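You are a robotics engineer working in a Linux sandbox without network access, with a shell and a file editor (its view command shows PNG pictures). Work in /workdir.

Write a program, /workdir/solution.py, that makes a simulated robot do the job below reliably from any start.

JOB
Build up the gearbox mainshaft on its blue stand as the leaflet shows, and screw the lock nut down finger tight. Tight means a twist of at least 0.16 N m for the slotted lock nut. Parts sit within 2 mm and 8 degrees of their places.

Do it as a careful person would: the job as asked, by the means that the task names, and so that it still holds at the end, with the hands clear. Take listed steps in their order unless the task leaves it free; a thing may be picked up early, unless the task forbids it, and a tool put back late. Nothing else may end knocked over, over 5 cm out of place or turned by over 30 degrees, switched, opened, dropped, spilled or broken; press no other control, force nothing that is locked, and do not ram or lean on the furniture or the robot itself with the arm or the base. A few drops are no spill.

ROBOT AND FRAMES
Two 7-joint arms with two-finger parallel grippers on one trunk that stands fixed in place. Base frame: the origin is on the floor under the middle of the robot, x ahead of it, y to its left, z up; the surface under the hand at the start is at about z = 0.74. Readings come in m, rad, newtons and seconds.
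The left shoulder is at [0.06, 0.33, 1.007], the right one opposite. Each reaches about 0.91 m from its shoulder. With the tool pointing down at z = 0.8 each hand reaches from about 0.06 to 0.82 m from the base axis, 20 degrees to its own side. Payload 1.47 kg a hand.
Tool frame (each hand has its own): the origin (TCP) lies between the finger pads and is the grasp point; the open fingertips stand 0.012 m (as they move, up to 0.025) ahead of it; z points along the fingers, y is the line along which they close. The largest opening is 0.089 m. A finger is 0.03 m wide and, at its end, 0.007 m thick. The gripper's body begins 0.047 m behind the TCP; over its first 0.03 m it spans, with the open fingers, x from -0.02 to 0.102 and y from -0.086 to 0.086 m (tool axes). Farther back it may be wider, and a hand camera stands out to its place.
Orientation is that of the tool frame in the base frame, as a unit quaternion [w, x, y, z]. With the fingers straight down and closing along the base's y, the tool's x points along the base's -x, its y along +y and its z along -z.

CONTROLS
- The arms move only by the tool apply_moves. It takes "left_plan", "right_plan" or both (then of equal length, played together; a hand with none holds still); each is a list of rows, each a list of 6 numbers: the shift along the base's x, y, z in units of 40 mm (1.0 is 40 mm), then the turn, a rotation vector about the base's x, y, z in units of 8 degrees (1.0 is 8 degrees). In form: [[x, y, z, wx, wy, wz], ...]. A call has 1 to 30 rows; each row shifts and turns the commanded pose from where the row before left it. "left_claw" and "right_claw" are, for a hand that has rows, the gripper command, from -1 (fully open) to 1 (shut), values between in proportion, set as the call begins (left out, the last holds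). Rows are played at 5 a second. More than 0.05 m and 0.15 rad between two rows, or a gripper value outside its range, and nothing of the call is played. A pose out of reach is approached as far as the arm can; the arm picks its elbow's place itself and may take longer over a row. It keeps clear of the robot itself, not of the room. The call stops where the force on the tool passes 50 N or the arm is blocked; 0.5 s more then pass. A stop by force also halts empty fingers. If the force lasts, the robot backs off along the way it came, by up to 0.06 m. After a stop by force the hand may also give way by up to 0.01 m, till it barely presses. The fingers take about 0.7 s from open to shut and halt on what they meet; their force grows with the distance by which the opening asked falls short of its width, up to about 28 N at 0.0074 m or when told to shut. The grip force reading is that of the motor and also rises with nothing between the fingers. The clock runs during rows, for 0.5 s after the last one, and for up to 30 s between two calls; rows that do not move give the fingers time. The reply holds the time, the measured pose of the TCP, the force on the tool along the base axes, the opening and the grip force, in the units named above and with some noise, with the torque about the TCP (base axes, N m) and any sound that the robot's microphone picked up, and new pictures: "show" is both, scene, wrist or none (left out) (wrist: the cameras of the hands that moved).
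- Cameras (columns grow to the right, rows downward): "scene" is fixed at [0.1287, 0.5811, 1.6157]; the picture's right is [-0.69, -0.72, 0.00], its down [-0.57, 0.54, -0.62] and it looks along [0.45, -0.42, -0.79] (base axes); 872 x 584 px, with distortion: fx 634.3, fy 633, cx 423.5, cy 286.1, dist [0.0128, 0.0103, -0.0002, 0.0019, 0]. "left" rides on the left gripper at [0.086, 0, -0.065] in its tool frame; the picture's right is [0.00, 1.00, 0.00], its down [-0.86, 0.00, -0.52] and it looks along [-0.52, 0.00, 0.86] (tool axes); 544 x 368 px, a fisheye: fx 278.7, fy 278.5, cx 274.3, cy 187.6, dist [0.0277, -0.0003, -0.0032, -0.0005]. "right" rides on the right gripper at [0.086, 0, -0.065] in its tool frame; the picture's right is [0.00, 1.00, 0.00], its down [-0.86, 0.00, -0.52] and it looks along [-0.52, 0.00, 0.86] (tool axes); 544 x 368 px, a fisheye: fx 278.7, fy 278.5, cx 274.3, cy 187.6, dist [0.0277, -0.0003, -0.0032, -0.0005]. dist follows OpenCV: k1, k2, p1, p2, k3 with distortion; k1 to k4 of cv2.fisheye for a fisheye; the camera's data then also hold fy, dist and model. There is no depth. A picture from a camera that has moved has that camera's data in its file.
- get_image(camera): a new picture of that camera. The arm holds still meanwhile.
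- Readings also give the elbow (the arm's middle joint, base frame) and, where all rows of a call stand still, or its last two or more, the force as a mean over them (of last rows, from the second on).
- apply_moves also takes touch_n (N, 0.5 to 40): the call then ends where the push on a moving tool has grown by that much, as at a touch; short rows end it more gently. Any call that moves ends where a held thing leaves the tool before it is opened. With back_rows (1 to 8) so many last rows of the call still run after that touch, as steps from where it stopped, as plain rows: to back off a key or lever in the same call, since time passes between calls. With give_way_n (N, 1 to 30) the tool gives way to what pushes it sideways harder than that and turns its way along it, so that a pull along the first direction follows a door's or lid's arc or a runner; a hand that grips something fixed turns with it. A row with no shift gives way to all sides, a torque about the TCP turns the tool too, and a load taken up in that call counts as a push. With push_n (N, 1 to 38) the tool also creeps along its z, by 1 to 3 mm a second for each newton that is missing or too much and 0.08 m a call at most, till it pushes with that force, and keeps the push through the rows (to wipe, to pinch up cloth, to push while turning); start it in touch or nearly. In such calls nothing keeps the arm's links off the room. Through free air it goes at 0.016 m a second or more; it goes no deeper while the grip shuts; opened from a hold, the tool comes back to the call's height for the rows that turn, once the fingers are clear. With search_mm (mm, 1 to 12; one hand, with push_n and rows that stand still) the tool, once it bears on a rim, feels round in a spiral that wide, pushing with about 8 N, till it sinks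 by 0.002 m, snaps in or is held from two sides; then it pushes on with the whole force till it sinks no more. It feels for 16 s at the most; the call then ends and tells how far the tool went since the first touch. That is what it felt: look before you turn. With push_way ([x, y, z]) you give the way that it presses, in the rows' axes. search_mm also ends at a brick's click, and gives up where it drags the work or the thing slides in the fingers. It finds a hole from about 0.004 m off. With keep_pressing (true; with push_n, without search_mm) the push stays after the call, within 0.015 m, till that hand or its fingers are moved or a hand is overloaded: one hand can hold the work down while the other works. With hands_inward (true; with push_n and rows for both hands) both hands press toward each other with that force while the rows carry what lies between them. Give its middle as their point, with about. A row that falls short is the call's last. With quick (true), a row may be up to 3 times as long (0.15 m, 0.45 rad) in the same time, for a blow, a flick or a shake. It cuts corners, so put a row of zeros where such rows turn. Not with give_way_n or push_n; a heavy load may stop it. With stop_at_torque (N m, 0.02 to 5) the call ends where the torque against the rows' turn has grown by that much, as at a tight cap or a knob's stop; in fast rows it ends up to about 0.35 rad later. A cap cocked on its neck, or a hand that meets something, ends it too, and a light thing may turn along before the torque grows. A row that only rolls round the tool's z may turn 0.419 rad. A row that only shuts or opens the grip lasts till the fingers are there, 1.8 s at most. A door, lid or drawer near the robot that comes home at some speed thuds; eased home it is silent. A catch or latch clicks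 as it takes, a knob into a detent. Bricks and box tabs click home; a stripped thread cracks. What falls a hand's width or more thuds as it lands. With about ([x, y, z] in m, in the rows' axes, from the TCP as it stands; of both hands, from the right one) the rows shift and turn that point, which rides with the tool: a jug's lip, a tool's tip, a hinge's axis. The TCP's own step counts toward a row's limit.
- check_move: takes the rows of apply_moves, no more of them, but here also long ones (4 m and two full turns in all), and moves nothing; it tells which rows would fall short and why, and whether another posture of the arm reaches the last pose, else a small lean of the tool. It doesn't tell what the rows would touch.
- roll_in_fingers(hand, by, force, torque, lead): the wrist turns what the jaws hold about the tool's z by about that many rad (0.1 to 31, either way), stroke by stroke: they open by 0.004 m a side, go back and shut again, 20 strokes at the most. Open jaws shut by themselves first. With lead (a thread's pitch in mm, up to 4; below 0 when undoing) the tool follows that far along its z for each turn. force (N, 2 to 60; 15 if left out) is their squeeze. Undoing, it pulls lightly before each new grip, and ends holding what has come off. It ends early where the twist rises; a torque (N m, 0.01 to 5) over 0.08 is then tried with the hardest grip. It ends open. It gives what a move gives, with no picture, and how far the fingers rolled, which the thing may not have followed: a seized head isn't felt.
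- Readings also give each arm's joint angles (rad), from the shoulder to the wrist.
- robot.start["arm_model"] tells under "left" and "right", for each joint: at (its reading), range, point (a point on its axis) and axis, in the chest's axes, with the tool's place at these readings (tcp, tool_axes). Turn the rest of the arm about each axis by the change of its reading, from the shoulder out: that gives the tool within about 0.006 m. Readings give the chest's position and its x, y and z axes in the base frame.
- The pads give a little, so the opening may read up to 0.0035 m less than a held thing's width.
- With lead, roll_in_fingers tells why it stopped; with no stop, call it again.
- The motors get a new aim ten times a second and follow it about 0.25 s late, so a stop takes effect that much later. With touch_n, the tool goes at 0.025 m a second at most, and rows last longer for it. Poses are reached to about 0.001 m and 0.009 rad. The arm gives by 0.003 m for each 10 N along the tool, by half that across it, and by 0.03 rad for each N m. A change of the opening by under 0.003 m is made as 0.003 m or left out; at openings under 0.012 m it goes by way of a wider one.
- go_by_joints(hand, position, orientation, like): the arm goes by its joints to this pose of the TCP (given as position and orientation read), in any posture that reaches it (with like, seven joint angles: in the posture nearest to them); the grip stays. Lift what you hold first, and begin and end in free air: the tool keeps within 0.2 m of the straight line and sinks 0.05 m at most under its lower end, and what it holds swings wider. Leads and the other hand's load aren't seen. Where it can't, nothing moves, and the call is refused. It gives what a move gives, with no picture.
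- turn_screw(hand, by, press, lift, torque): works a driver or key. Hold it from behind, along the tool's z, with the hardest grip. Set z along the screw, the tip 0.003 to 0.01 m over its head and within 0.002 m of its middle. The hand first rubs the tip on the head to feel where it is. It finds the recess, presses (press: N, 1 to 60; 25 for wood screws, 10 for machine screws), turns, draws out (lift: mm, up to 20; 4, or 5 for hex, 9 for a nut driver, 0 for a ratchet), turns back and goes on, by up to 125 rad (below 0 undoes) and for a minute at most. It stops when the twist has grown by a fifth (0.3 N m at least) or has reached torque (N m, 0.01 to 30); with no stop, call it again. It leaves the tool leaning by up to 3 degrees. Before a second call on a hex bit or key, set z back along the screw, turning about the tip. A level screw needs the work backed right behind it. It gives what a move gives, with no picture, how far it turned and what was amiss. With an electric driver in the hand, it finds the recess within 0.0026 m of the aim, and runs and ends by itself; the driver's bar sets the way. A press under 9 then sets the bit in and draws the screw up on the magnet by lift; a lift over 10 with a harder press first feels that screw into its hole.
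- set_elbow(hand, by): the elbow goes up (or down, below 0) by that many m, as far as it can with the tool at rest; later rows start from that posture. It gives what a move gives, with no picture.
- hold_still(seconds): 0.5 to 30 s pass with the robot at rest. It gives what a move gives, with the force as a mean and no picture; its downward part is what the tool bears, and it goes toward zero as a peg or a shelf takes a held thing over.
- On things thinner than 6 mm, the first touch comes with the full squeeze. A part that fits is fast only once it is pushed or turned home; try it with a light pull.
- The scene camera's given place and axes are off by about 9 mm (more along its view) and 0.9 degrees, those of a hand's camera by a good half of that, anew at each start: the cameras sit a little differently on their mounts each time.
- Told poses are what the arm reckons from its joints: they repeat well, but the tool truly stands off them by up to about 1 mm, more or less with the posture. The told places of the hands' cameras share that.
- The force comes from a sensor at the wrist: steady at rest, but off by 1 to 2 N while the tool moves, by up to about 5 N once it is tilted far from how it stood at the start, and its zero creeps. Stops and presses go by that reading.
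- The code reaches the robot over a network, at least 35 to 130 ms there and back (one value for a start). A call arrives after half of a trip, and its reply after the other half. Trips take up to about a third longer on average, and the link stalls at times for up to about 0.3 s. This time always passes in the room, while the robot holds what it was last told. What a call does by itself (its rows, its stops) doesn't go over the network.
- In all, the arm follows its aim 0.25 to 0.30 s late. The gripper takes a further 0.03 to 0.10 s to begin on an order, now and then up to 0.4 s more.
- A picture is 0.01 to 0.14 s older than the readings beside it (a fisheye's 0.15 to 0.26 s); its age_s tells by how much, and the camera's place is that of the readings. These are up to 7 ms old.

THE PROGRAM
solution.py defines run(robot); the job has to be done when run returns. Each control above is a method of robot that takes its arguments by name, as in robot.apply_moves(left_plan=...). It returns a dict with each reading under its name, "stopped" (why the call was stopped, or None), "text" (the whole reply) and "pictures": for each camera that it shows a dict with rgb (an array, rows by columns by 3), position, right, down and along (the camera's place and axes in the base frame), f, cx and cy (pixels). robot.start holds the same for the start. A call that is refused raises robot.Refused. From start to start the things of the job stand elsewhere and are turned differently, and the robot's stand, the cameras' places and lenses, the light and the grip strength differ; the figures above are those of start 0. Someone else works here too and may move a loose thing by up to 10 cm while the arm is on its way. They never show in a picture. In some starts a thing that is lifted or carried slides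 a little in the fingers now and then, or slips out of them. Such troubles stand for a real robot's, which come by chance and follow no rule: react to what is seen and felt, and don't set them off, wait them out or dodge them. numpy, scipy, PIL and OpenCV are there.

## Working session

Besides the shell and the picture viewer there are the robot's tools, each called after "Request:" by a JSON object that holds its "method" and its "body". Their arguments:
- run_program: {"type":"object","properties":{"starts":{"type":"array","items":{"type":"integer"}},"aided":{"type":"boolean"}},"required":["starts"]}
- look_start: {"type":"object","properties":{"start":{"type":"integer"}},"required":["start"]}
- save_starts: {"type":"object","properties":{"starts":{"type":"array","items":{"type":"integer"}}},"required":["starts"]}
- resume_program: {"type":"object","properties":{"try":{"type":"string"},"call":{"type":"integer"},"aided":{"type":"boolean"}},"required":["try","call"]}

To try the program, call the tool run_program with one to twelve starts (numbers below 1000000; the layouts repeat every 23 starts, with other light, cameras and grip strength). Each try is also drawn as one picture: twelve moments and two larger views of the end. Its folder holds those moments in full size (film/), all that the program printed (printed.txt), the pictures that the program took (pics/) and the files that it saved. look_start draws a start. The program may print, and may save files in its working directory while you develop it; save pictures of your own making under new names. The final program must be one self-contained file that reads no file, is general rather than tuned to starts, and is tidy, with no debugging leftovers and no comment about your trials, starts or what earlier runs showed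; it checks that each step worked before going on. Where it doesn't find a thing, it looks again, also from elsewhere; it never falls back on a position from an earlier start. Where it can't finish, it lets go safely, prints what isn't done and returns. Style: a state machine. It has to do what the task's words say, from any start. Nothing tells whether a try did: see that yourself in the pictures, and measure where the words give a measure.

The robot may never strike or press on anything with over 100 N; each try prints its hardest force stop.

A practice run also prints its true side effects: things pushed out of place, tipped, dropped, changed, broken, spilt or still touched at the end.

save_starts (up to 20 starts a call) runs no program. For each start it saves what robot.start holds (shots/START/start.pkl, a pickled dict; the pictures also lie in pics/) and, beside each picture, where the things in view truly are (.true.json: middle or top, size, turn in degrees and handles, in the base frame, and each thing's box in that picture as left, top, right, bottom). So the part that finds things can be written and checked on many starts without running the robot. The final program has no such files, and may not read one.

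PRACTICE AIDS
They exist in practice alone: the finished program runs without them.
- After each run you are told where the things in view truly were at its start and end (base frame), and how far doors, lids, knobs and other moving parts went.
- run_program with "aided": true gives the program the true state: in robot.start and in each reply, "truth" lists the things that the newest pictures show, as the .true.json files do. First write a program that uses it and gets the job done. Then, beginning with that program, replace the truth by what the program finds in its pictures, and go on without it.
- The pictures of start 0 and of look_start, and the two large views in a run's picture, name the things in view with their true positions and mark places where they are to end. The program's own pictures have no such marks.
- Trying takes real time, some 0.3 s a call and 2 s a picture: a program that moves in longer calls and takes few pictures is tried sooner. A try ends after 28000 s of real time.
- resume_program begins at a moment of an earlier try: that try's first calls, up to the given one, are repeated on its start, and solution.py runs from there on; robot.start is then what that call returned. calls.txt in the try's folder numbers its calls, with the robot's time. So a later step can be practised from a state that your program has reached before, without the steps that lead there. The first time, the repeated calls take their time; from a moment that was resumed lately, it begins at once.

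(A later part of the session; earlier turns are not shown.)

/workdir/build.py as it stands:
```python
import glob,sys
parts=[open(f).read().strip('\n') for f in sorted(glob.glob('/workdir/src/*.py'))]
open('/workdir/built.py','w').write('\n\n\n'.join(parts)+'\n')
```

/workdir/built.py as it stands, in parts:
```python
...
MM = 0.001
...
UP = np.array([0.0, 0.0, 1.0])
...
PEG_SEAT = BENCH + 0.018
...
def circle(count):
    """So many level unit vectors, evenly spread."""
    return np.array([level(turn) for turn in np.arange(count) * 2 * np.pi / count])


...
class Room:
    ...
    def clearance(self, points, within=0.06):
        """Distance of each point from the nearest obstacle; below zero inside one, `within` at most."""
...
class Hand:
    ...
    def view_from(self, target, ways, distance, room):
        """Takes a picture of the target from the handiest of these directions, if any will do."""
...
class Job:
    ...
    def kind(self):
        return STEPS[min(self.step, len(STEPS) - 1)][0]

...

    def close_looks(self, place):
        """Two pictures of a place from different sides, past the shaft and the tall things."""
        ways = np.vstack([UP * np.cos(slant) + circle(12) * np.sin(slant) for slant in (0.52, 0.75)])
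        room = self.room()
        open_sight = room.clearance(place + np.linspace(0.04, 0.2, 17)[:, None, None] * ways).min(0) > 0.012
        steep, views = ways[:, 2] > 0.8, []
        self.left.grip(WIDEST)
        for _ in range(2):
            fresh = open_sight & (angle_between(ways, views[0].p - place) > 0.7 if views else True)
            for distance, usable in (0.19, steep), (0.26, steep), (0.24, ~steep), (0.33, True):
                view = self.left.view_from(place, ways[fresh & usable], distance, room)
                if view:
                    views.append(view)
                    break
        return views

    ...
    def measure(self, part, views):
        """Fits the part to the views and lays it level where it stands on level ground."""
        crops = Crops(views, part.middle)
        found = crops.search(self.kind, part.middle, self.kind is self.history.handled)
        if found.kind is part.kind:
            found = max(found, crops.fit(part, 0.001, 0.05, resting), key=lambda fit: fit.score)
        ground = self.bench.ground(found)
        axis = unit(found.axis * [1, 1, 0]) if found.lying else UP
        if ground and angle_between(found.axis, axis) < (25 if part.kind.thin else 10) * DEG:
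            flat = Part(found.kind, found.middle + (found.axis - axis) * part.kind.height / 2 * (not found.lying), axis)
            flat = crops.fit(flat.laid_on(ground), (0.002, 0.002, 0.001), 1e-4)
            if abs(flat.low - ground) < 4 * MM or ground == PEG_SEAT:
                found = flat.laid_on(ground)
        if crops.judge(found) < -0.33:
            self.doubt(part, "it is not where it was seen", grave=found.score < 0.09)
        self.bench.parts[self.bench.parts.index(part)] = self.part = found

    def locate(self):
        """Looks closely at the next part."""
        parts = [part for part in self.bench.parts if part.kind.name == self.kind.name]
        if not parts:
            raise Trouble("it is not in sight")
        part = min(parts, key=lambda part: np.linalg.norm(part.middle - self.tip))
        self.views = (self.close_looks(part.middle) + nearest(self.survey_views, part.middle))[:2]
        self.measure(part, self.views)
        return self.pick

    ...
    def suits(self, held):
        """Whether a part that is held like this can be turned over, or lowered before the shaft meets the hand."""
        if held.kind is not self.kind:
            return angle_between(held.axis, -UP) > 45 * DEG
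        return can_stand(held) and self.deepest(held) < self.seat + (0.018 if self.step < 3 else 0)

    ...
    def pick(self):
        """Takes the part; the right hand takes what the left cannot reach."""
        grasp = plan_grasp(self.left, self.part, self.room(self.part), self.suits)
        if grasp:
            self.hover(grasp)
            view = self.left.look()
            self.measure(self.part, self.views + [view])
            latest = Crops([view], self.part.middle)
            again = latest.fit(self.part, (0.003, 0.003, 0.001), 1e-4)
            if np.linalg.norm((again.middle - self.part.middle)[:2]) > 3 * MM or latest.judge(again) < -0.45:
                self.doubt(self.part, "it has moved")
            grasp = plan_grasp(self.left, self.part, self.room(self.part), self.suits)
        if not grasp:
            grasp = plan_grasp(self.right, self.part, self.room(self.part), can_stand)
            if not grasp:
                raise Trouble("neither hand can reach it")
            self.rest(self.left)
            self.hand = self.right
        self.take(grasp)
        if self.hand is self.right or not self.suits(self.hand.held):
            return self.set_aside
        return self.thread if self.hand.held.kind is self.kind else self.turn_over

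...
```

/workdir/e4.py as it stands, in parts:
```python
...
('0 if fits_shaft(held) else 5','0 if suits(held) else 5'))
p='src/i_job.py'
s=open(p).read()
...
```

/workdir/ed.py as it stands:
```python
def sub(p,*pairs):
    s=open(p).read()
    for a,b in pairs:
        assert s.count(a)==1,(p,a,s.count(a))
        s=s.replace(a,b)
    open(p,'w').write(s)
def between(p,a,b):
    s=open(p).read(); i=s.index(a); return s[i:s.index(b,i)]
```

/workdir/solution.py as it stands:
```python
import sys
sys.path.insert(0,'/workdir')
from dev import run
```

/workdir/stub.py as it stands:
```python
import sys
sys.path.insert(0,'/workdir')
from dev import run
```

```bash
cd /workdir; grep -nE '^(==|!!|\*\*)|measure|grasp|truly' runs/027_start116/log.txt | cut -c1-190 | sed -n '5,30p'; echo; grep -nE '^(==|!!|\*\*)|measure|grasp|truly|found large gear' runs/027_start118/log.txt | cut -c1-190 | sed -n '20,50p'
```

```text
92:   measure bronze thrust washer at [ 0.6089 -0.1516  0.7595] tilt 0.0 score 0.34 | err [-0.1  1.4  0.5] true tilt 0 yaw -99.0
93:== pick step 0 bronze thrust washer attempts 0 t=116 cpu=26 real=186
94:   grasp left lean 58 open 0.064 cost 0.31 p [ 0.6065 -0.142   0.7798] y [-0.97 -0.24  0.  ]
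99:   measure bronze thrust washer at [ 0.6091 -0.1516  0.7595] tilt 0.0 score 0.40 | err [0.1 1.4 0.5] true tilt 0 yaw -99.0
100:   grasp left lean 58 open 0.064 cost 0.13 p [ 0.6066 -0.142   0.7798] y [-0.97 -0.25 -0.  ]
108:** inject flat bronze thrust washer
120:== recover step 0 bronze thrust washer attempts 1 t=144 cpu=26 real=221
122:== survey step 0 bronze thrust washer attempts 1 t=145 cpu=26 real=222
179:   truly [([0.419, 0.128, 0.741], 0, -144.0)]
180:== locate step 0 bronze thrust washer attempts 1 t=199 cpu=45 real=286
189:   measure bronze thrust washer at [0.4199 0.1291 0.7415] tilt 0.0 score 0.57 | err [0.9 1.1 0.5] true tilt 0 yaw -144.0
190:== pick step 0 bronze thrust washer attempts 1 t=223 cpu=45 real=300
191:   grasp left lean 50 open 0.064 cost 0.10 p [0.4244 0.1342 0.7668] y [-0.75  0.66  0.  ]
196:   measure bronze thrust washer at [0.4199 0.129  0.7415] tilt 0.0 score 0.54 | err [0.9 1.  0.5] true tilt 0 yaw -144.0
197:   grasp left lean 50 open 0.064 cost 0.08 p [0.4241 0.1344 0.7668] y [-0.79  0.61 -0.  ]
204:== set_aside step 0 bronze thrust washer attempts 1 t=236 cpu=45 real=313
213:== locate step 0 bronze thrust washer attempts 2 t=245 cpu=45 real=326
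221:   measure bronze thrust washer at [0.4201 0.1287 0.7415] tilt 0.0 score 0.33 | err [0.1 0.7 0.5] true tilt 0 yaw -151.0
222:== pick step 0 bronze thrust washer attempts 2 t=253 cpu=46 real=332
223:   grasp left lean 50 open 0.064 cost 0.14 p [0.4239 0.1343 0.7668] y [-0.82  0.57 -0.  ]
228:   measure bronze thrust washer at [0.4201 0.1287 0.7415] tilt 0.0 score 0.38 | err [0.1 0.7 0.5] true tilt 0 yaw -151.0
229:   grasp left lean 50 open 0.064 cost 0.08 p [0.4244 0.134  0.7668] y [-0.77  0.64 -0.  ]
236:== set_aside step 0 bronze thrust washer attempts 2 t=266 cpu=46 real=343
244:== locate step 0 bronze thrust washer attempts 3 t=274 cpu=46 real=356
252:   measure bronze thrust washer at [0.4192 0.1274 0.7415] tilt 0.0 score 0.32 | err [0.2 1.4 0.5] true tilt 0 yaw -156.0
253:== pick step 0 bronze thrust washer attempts 3 t=280 cpu=46 real=362

174:== check step 1 large needle bearing attempts 0 t=197 cpu=31 real=279
181:== locate step 2 large gear attempts 0 t=207 cpu=31 real=291
189:   measure large gear at [0.7679 0.474  0.7573] tilt 8.9 score 0.39 | err [-0.1  0.  -1.7] true tilt 10 yaw 97.0
190:== pick step 2 large gear attempts 0 t=213 cpu=32 real=296
191:   grasp left lean 50 open 0.081 cost 0.63 p [0.7669 0.4781 0.7715] y [-0.71 -0.69  0.15]
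198:   measure large gear at [0.7676 0.4737 0.758 ] tilt 8.6 score 0.34 | err [-0.4 -0.3 -1. ] true tilt 10 yaw 97.0
199:   grasp left lean 50 open 0.081 cost 0.46 p [0.7671 0.4781 0.772 ] y [-0.81 -0.56  0.15]
206:** inject rim large gear
222:== recover step 2 large gear attempts 1 t=247 cpu=33 real=332
224:== survey step 2 large gear attempts 1 t=248 cpu=33 real=333
266:   found large gear [0.4082 0.1373 0.7713] 91 -0.2 
278:   truly [([0.409, 0.138, 0.772], 90, -178.0)]
279:== locate step 2 large gear attempts 1 t=294 cpu=54 real=392
281:!! measure: it is not where it was seen
282:!! locate: it is not where it was seen
283:== recover step 2 large gear attempts 2 t=316 cpu=55 real=402
285:== survey step 2 large gear attempts 2 t=316 cpu=55 real=403
327:   found large gear [0.9029 0.4137 0.7798] 102 -0.33 
339:   truly [([0.409, 0.138, 0.772], 90, -178.0)]
340:== locate step 2 large gear attempts 2 t=366 cpu=77 real=463
342:!! measure: it is not where it was seen
343:!! locate: it is not where it was seen
344:== recover step 2 large gear attempts 3 t=387 cpu=77 real=475
346:== survey step 2 large gear attempts 3 t=388 cpu=77 real=476
389:   found large gear [0.8603 0.4099 0.7775] 85 -0.39 INV
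401:   truly [([0.409, 0.138, 0.772], 90, -178.0)]
402:== locate step 2 large gear attempts 3 t=438 cpu=99 real=533
404:   measure large gear at [0.8452 0.4101 0.7778] tilt 78.8 score 0.10 | err [436.2 272.1   5.8] true tilt 90 yaw -178.0
405:== pick step 2 large gear attempts 3 t=460 cpu=99 real=545
406:   grasp left lean 50 open 0.081 cost 1.62 p [0.8344 0.4272 0.787 ] y [0.76 0.14 0.63]
413:!! measure: it is not where it was seen
```

```bash
cd /workdir; cat rl.py data.py; sed -n 279,283p runs/027_start118/log.txt | cut -c1-200; grep -n 'image' runs/027_start118/log.txt | sed -n '20,45p' | tr '\n' ';'; cat t31.py; cat t35.py
```

```text
"""Helpers to load pictures of a dev run."""
from data import *
import re
def run_views(d):
    """All left views of a run, calibrated on the first 13, with the log text before each."""
    fs=sorted(glob.glob(d+'/pics/*left.png'),key=lambda f:int(f.split('/')[-1].split('_')[0]))[1:]
    L=open(d+'/log.txt').read().split('\n'); idx=[i for i,l in enumerate(L) if ' image left' in l]
    cf=d+'/mount.pkl'
    if not os.path.exists(cf):
        n=sum(i<[k for k,l in enumerate(L) if l.startswith('   found')][0] for i in idx)
        pickle.dump(calibrate([View(pic(f),np.zeros(6),WIDEST) for f in fs[:n]]),open(cf,'wb'))
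    m=pickle.load(open(cf,'rb'))
    class Lazy:
        def __init__(s,f,i):
            s.f,s.i=f,i; s.before=L[max(0,i-3):i]; s.after=L[i+1:i+4]; s.state=[l for l in L[:i] if l.startswith('==')][-1]
        def view(s): return View(pic(s.f),m,float(re.findall(r' w=([0-9.]+)',L[s.i-1])[0]))
    return [Lazy(f,i) for f,i in zip(fs,idx)],L
def vec(s): return np.array([float(x) for x in s.split()])
def ring(im,to,c,r,col,axis=UP):
    P=np.array([level(t) for t in np.arange(24)*15*DEG])@tilt_to(axis).T*r+c
    for q in to(P): cv2.circle(im,(int(q[0]*16),int(q[1]*16)),14,col,-1,cv2.LINE_AA,4)
from built import *
import glob,json,pickle,os,sys,time
from tr import truth
np.set_printoptions(precision=3,suppress=True,linewidth=170)
def pic(f):
    d=json.load(open(f[:-4]+'.json')); d['rgb']=cv2.imread(f)[...,::-1].copy(); return d
def rundir(s): return sorted(glob.glob(f'/workdir/runs/01[89]_start{s}'))[-1]
NAMES=['washer','needle','gear','ring','hub','sleeve','spacer','bearing','nut']
def load(s):
    d=rundir(s); fs=sorted(glob.glob(d+'/pics/*left.png'))[1:]; log=json.load(open(d+'/log.json')); del fs[13]; assert len(fs)==len(log)
    cf=f'/workdir/cache/cal{s}.pkl'
    if not os.path.exists(cf):
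        vs=[View(pic(f),np.zeros(6),WIDEST) for f,l in zip(fs,log) if l['tag']=='survey']
        t=time.process_time(); m,P=calibrate(vs); pickle.dump((m,P),open(cf,'wb'))
        m2,_=calibrate(vs[::2]); m3,_=calibrate(vs[1::2])
        print(s,len(P),round(time.process_time()-t,1),(m[:3]*1e3).round(1),(m[3:]/DEG).round(2),((m2-m3)[:3]*1e3).round(1),((m2-m3)[3:]/DEG).round(2))
    m,P=pickle.load(open(cf,'rb'))
    vs=[View(pic(f),m,WIDEST) for f in fs]
    for v,l,f in zip(vs,log,fs): v.tag=l['tag']; v.truth=l['truth']; v.file=f
    survey=[v for v in vs if v.tag=='survey']; T={}
    for v in survey:
        for t in v.truth:
            if 'size' in t: T[t['name']+str(np.round(t['centre'],2))]=t
    parts=[t for t in T.values() if any(n in t['name'] for n in NAMES)]
    for t in parts: t['views']=[v for v in vs if v.tag==t['name']+str(t['centre'])]
    return dict(survey=survey,parts=parts,others=[t for t in T.values() if 'views' not in t],P=P,mount=m)
STARTS=[s for s in range(23) if s!=20]
def sheet(ims,cols,out='/workdir/v/m.jpg'):
    from mont import mont
    mont([np.ascontiguousarray(i[...,::-1]) for i in ims],cols,out)
def crop(v,c,size=.09,n=180,img=None):
    c=np.array(c); d=unit(c-v.p); r=unit(np.cross(d,UP)); dn=np.cross(d,r); t=(np.arange(n)+.5)/n*size-size/2
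    uv=v.pixel(c+t[None,:,None]*r+t[:,None,None]*dn).astype(np.float32)
    im=cv2.remap(v.rgb if img is None else img,uv[...,0],uv[...,1],cv2.INTER_CUBIC)
    def to(P):
        q=np.array(P)-v.p; q=q*(np.linalg.norm(c-v.p)/(q@d))[...,None]; return np.stack([q@r,q@dn],-1)/size*n+n/2-.5
    return im,to
if __name__=='__main__':
    for s in STARTS[int(sys.argv[1])::2]: load(s)
== locate step 2 large gear attempts 1 t=294 cpu=54 real=392
  #216 t=315.5 l apply_ {'left_claw': -1.0, 'd': [0.0, 0.0, 0.0, 0.0, 0.0, 0.0], 'n': 1} -> p=[0.494  0.0412 0.9806] w=0.0889 F=[0.1 0.3 0.2] T=[0.01 0.   0.04] 
!! measure: it is not where it was seen
!! locate: it is not where it was seen
== recover step 2 large gear attempts 2 t=316 cpu=55 real=402
133:  #102 image left (pic 20);138:  #107 image left (pic 21);145:  #111 image left (pic 22);163:  #125 image left (pic 23);185:  #143 image left (pic 24);188:  #146 image left (pic 25);197:  #152 image left (pic 26);228:  #178 image left (pic 27);231:  #181 image left (pic 28);234:  #184 image left (pic 29);237:  #187 image left (pic 30);240:  #190 image left (pic 31);243:  #193 image left (pic 32);246:  #196 image left (pic 33);249:  #199 image left (pic 34);253:  #203 image left (pic 35);256:  #206 image left (pic 36);259:  #209 image left (pic 37);262:  #212 image left (pic 38);265:  #215 image left (pic 39);290:  #222 image left (pic 40);293:  #225 image left (pic 41);296:  #228 image left (pic 42);299:  #231 image left (pic 43);302:  #234 image left (pic 44);305:  #237 image left (pic 45);import re,glob,collections,numpy as np
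good=collections.defaultdict(list);bad=[];errs=[]
for f in sorted(glob.glob('runs/02[2-9]_start*/log.txt')):
    for l in open(f):
        m=re.match(r'   measure (.*) at \[(.*?)\] tilt (\S+) score (\S+) \| err \[(.*?)\] true tilt (\d+)',l)
        if m:
            e=np.array(m[5].split(),float)
            if np.linalg.norm(e)<6: good[m[1]].append(float(m[4])); errs.append((np.linalg.norm(e[:2]),abs(e[2]),abs(float(m[3])-float(m[6]))))
            else: bad.append((f[5:16],m[1],float(m[4]),e.round()))
for k,v in good.items(): print(k,len(v),np.sort(v)[:4],np.median(v))
for b in bad: print(b)
print(np.percentile(errs,[50,90,99,100],axis=0).round(1))
from feat import *
for d in dirs()[int(sys.argv[1])::2]:
    s=int(d.split('start')[-1]); T=layout_truth(s); vs=first_survey(d); t0=time.process_time()
    B=Bench(vs,ALL,History()); bad=[]
    for p in B.parts:
        e=min(np.linalg.norm((p.middle-t['centre'])[:2]) for t in T if t['name']==p.kind.name)
        if e>.008 or p.kind in UPSIDE_DOWN.values(): bad.append((p.kind.name,round(e,3),p.kind in UPSIDE_DOWN.values()))
    print(d[5:],len(B.parts),round(time.process_time()-t0),bad or '',flush=True)
```

```bash
cd /workdir; grep -nE '^(==|!!|\*\*)|measure|grasp|truly' runs/027_start119/log.txt | awk '/inject drop brass/{f=1} f' | cut -c1-170 | head -42
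```

```text
743:** inject drop brass synchro ring
745:** dropping at [ 0.6449 -0.0726  0.9035]
747:== recover step 6 brass synchro ring attempts 1 t=813 cpu=97 real=969
749:== survey step 6 brass synchro ring attempts 1 t=814 cpu=97 real=969
802:   truly [([0.64, 0.127, 0.81], 0, -132.0), ([0.649, -0.08, 0.751], 0, -103.0)]
803:== locate step 6 brass synchro ring attempts 1 t=868 cpu=112 real=1028
811:   measure brass synchro ring at [ 0.6471 -0.0798  0.7465] tilt 4.7 score 0.46 | err [-1.9  0.2 -4.5] true tilt 0 yaw -103.0
812:== pick step 6 brass synchro ring attempts 1 t=889 cpu=113 real=1040
813:   grasp left None
814:   grasp right None
815:!! pick: neither hand can reach it
816:== recover step 6 brass synchro ring attempts 2 t=889 cpu=113 real=1040
818:== survey step 6 brass synchro ring attempts 2 t=890 cpu=113 real=1041
870:   truly [([0.64, 0.127, 0.81], 0, -132.0), ([0.649, -0.08, 0.751], 0, -103.0)]
871:== locate step 6 brass synchro ring attempts 2 t=942 cpu=130 real=1097
879:   measure brass synchro ring at [ 0.647  -0.0798  0.7467] tilt 4.2 score 0.47 | err [-2.   0.2 -4.3] true tilt 0 yaw -103.0
880:== pick step 6 brass synchro ring attempts 2 t=965 cpu=130 real=1111
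881:   grasp left None
882:   grasp right None
883:!! pick: neither hand can reach it
884:== recover step 6 brass synchro ring attempts 3 t=965 cpu=130 real=1111
886:== survey step 6 brass synchro ring attempts 3 t=966 cpu=130 real=1112
938:   truly [([0.64, 0.127, 0.81], 0, -132.0), ([0.649, -0.08, 0.751], 0, -103.0)]
939:== locate step 6 brass synchro ring attempts 3 t=1015 cpu=145 real=1170
947:   measure brass synchro ring at [ 0.6471 -0.0799  0.7464] tilt 4.3 score 0.47 | err [-1.9  0.1 -4.6] true tilt 0 yaw -103.0
948:== pick step 6 brass synchro ring attempts 3 t=1036 cpu=146 real=1184
949:   grasp left None
950:   grasp right None
951:!! pick: neither hand can reach it
952:== recover step 6 brass synchro ring attempts 4 t=1036 cpu=146 real=1185
954:== survey step 6 brass synchro ring attempts 4 t=1037 cpu=146 real=1185
1006:   truly [([0.64, 0.127, 0.81], 0, -132.0), ([0.649, -0.08, 0.751], 0, -103.0)]
1007:== locate step 6 brass synchro ring attempts 4 t=1089 cpu=160 real=1243
1015:   measure brass synchro ring at [ 0.647  -0.0798  0.7466] tilt 4.3 score 0.47 | err [-2.   0.2 -4.4] true tilt 0 yaw -103.0
1016:== pick step 6 brass synchro ring attempts 4 t=1109 cpu=160 real=1257
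1017:   grasp left None
1018:   grasp right None
1019:!! pick: neither hand can reach it
1020:== recover step 6 brass synchro ring attempts 5 t=1109 cpu=161 real=1257
1024:== check step 6 brass synchro ring attempts 5 t=1113 cpu=161 real=1260
1030:== survey step 6 brass synchro ring attempts 6 t=1123 cpu=161 real=1270
1082:   truly [([0.64, 0.127, 0.81], 0, -132.0), ([0.649, -0.08, 0.751], 0, -103.0)]
```

```bash
cd /workdir; cat > /tmp/e.py <<'EOF'
from ed import *
sub('src/i_job.py',
('''    def close_looks(self, place):
        """Two pictures of a place from different sides, past the shaft and the tall things."""
        ways = np.vstack([UP * np.cos(slant) + circle(12) * np.sin(slant) for slant in (0.52, 0.75)])
        room = self.room()
        open_sight = room.clearance(place + np.linspace(0.04, 0.2, 17)[:, None, None] * ways).min(0) > 0.012
        steep, views = ways[:, 2] > 0.8, []
''','''    def close_looks(self, part):
        """Two pictures of a part from different sides, past the shaft and the tall things."""
        ways = np.vstack([UP * np.cos(slant) + circle(12) * np.sin(slant) for slant in (0.52, 0.75)])
        place, steep, views = part.middle, ways[:, 2] > 0.8, []
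        open_sight = self.room(part).clearance(place + np.linspace(0.04, 0.2, 17)[:, None, None] * ways).min(0) > 0.012
'''),
('view = self.left.view_from(place, ways[fresh & usable], distance, room)','view = self.left.view_from(place, ways[fresh & usable], distance, self.room())'),
('self.close_looks(part.middle)','self.close_looks(part)'),
('if abs(flat.low - ground) < 4 * MM or ground == PEG_SEAT:','if abs(flat.low - ground) < 4 * MM or part.kind.thin:'),
('not self.suits(self.hand.held):','not self.suits(grasp.held):'),
)
EOF
PYTHONPATH=. python3 /tmp/e.py; python3 build.py; echo '{}' > plans.json; cmp stub.py solution.py; grep -n "PEG_SEAT" built.py | cut -c1-150
```

```text
21:PEG_SEAT = BENCH + 0.018
595:    return -((low - np.clip(low, BENCH - MM, PEG_SEAT if kind.thin else BOARD)) / 0.012) ** 2
752:            guesses += [(PEG_SEAT + kind.height / 2, UP, (0.007, 0.007, 0.001), 0.01)]
923:            return PEG_SEAT if self.on_peg(part.middle) else BOARD
```

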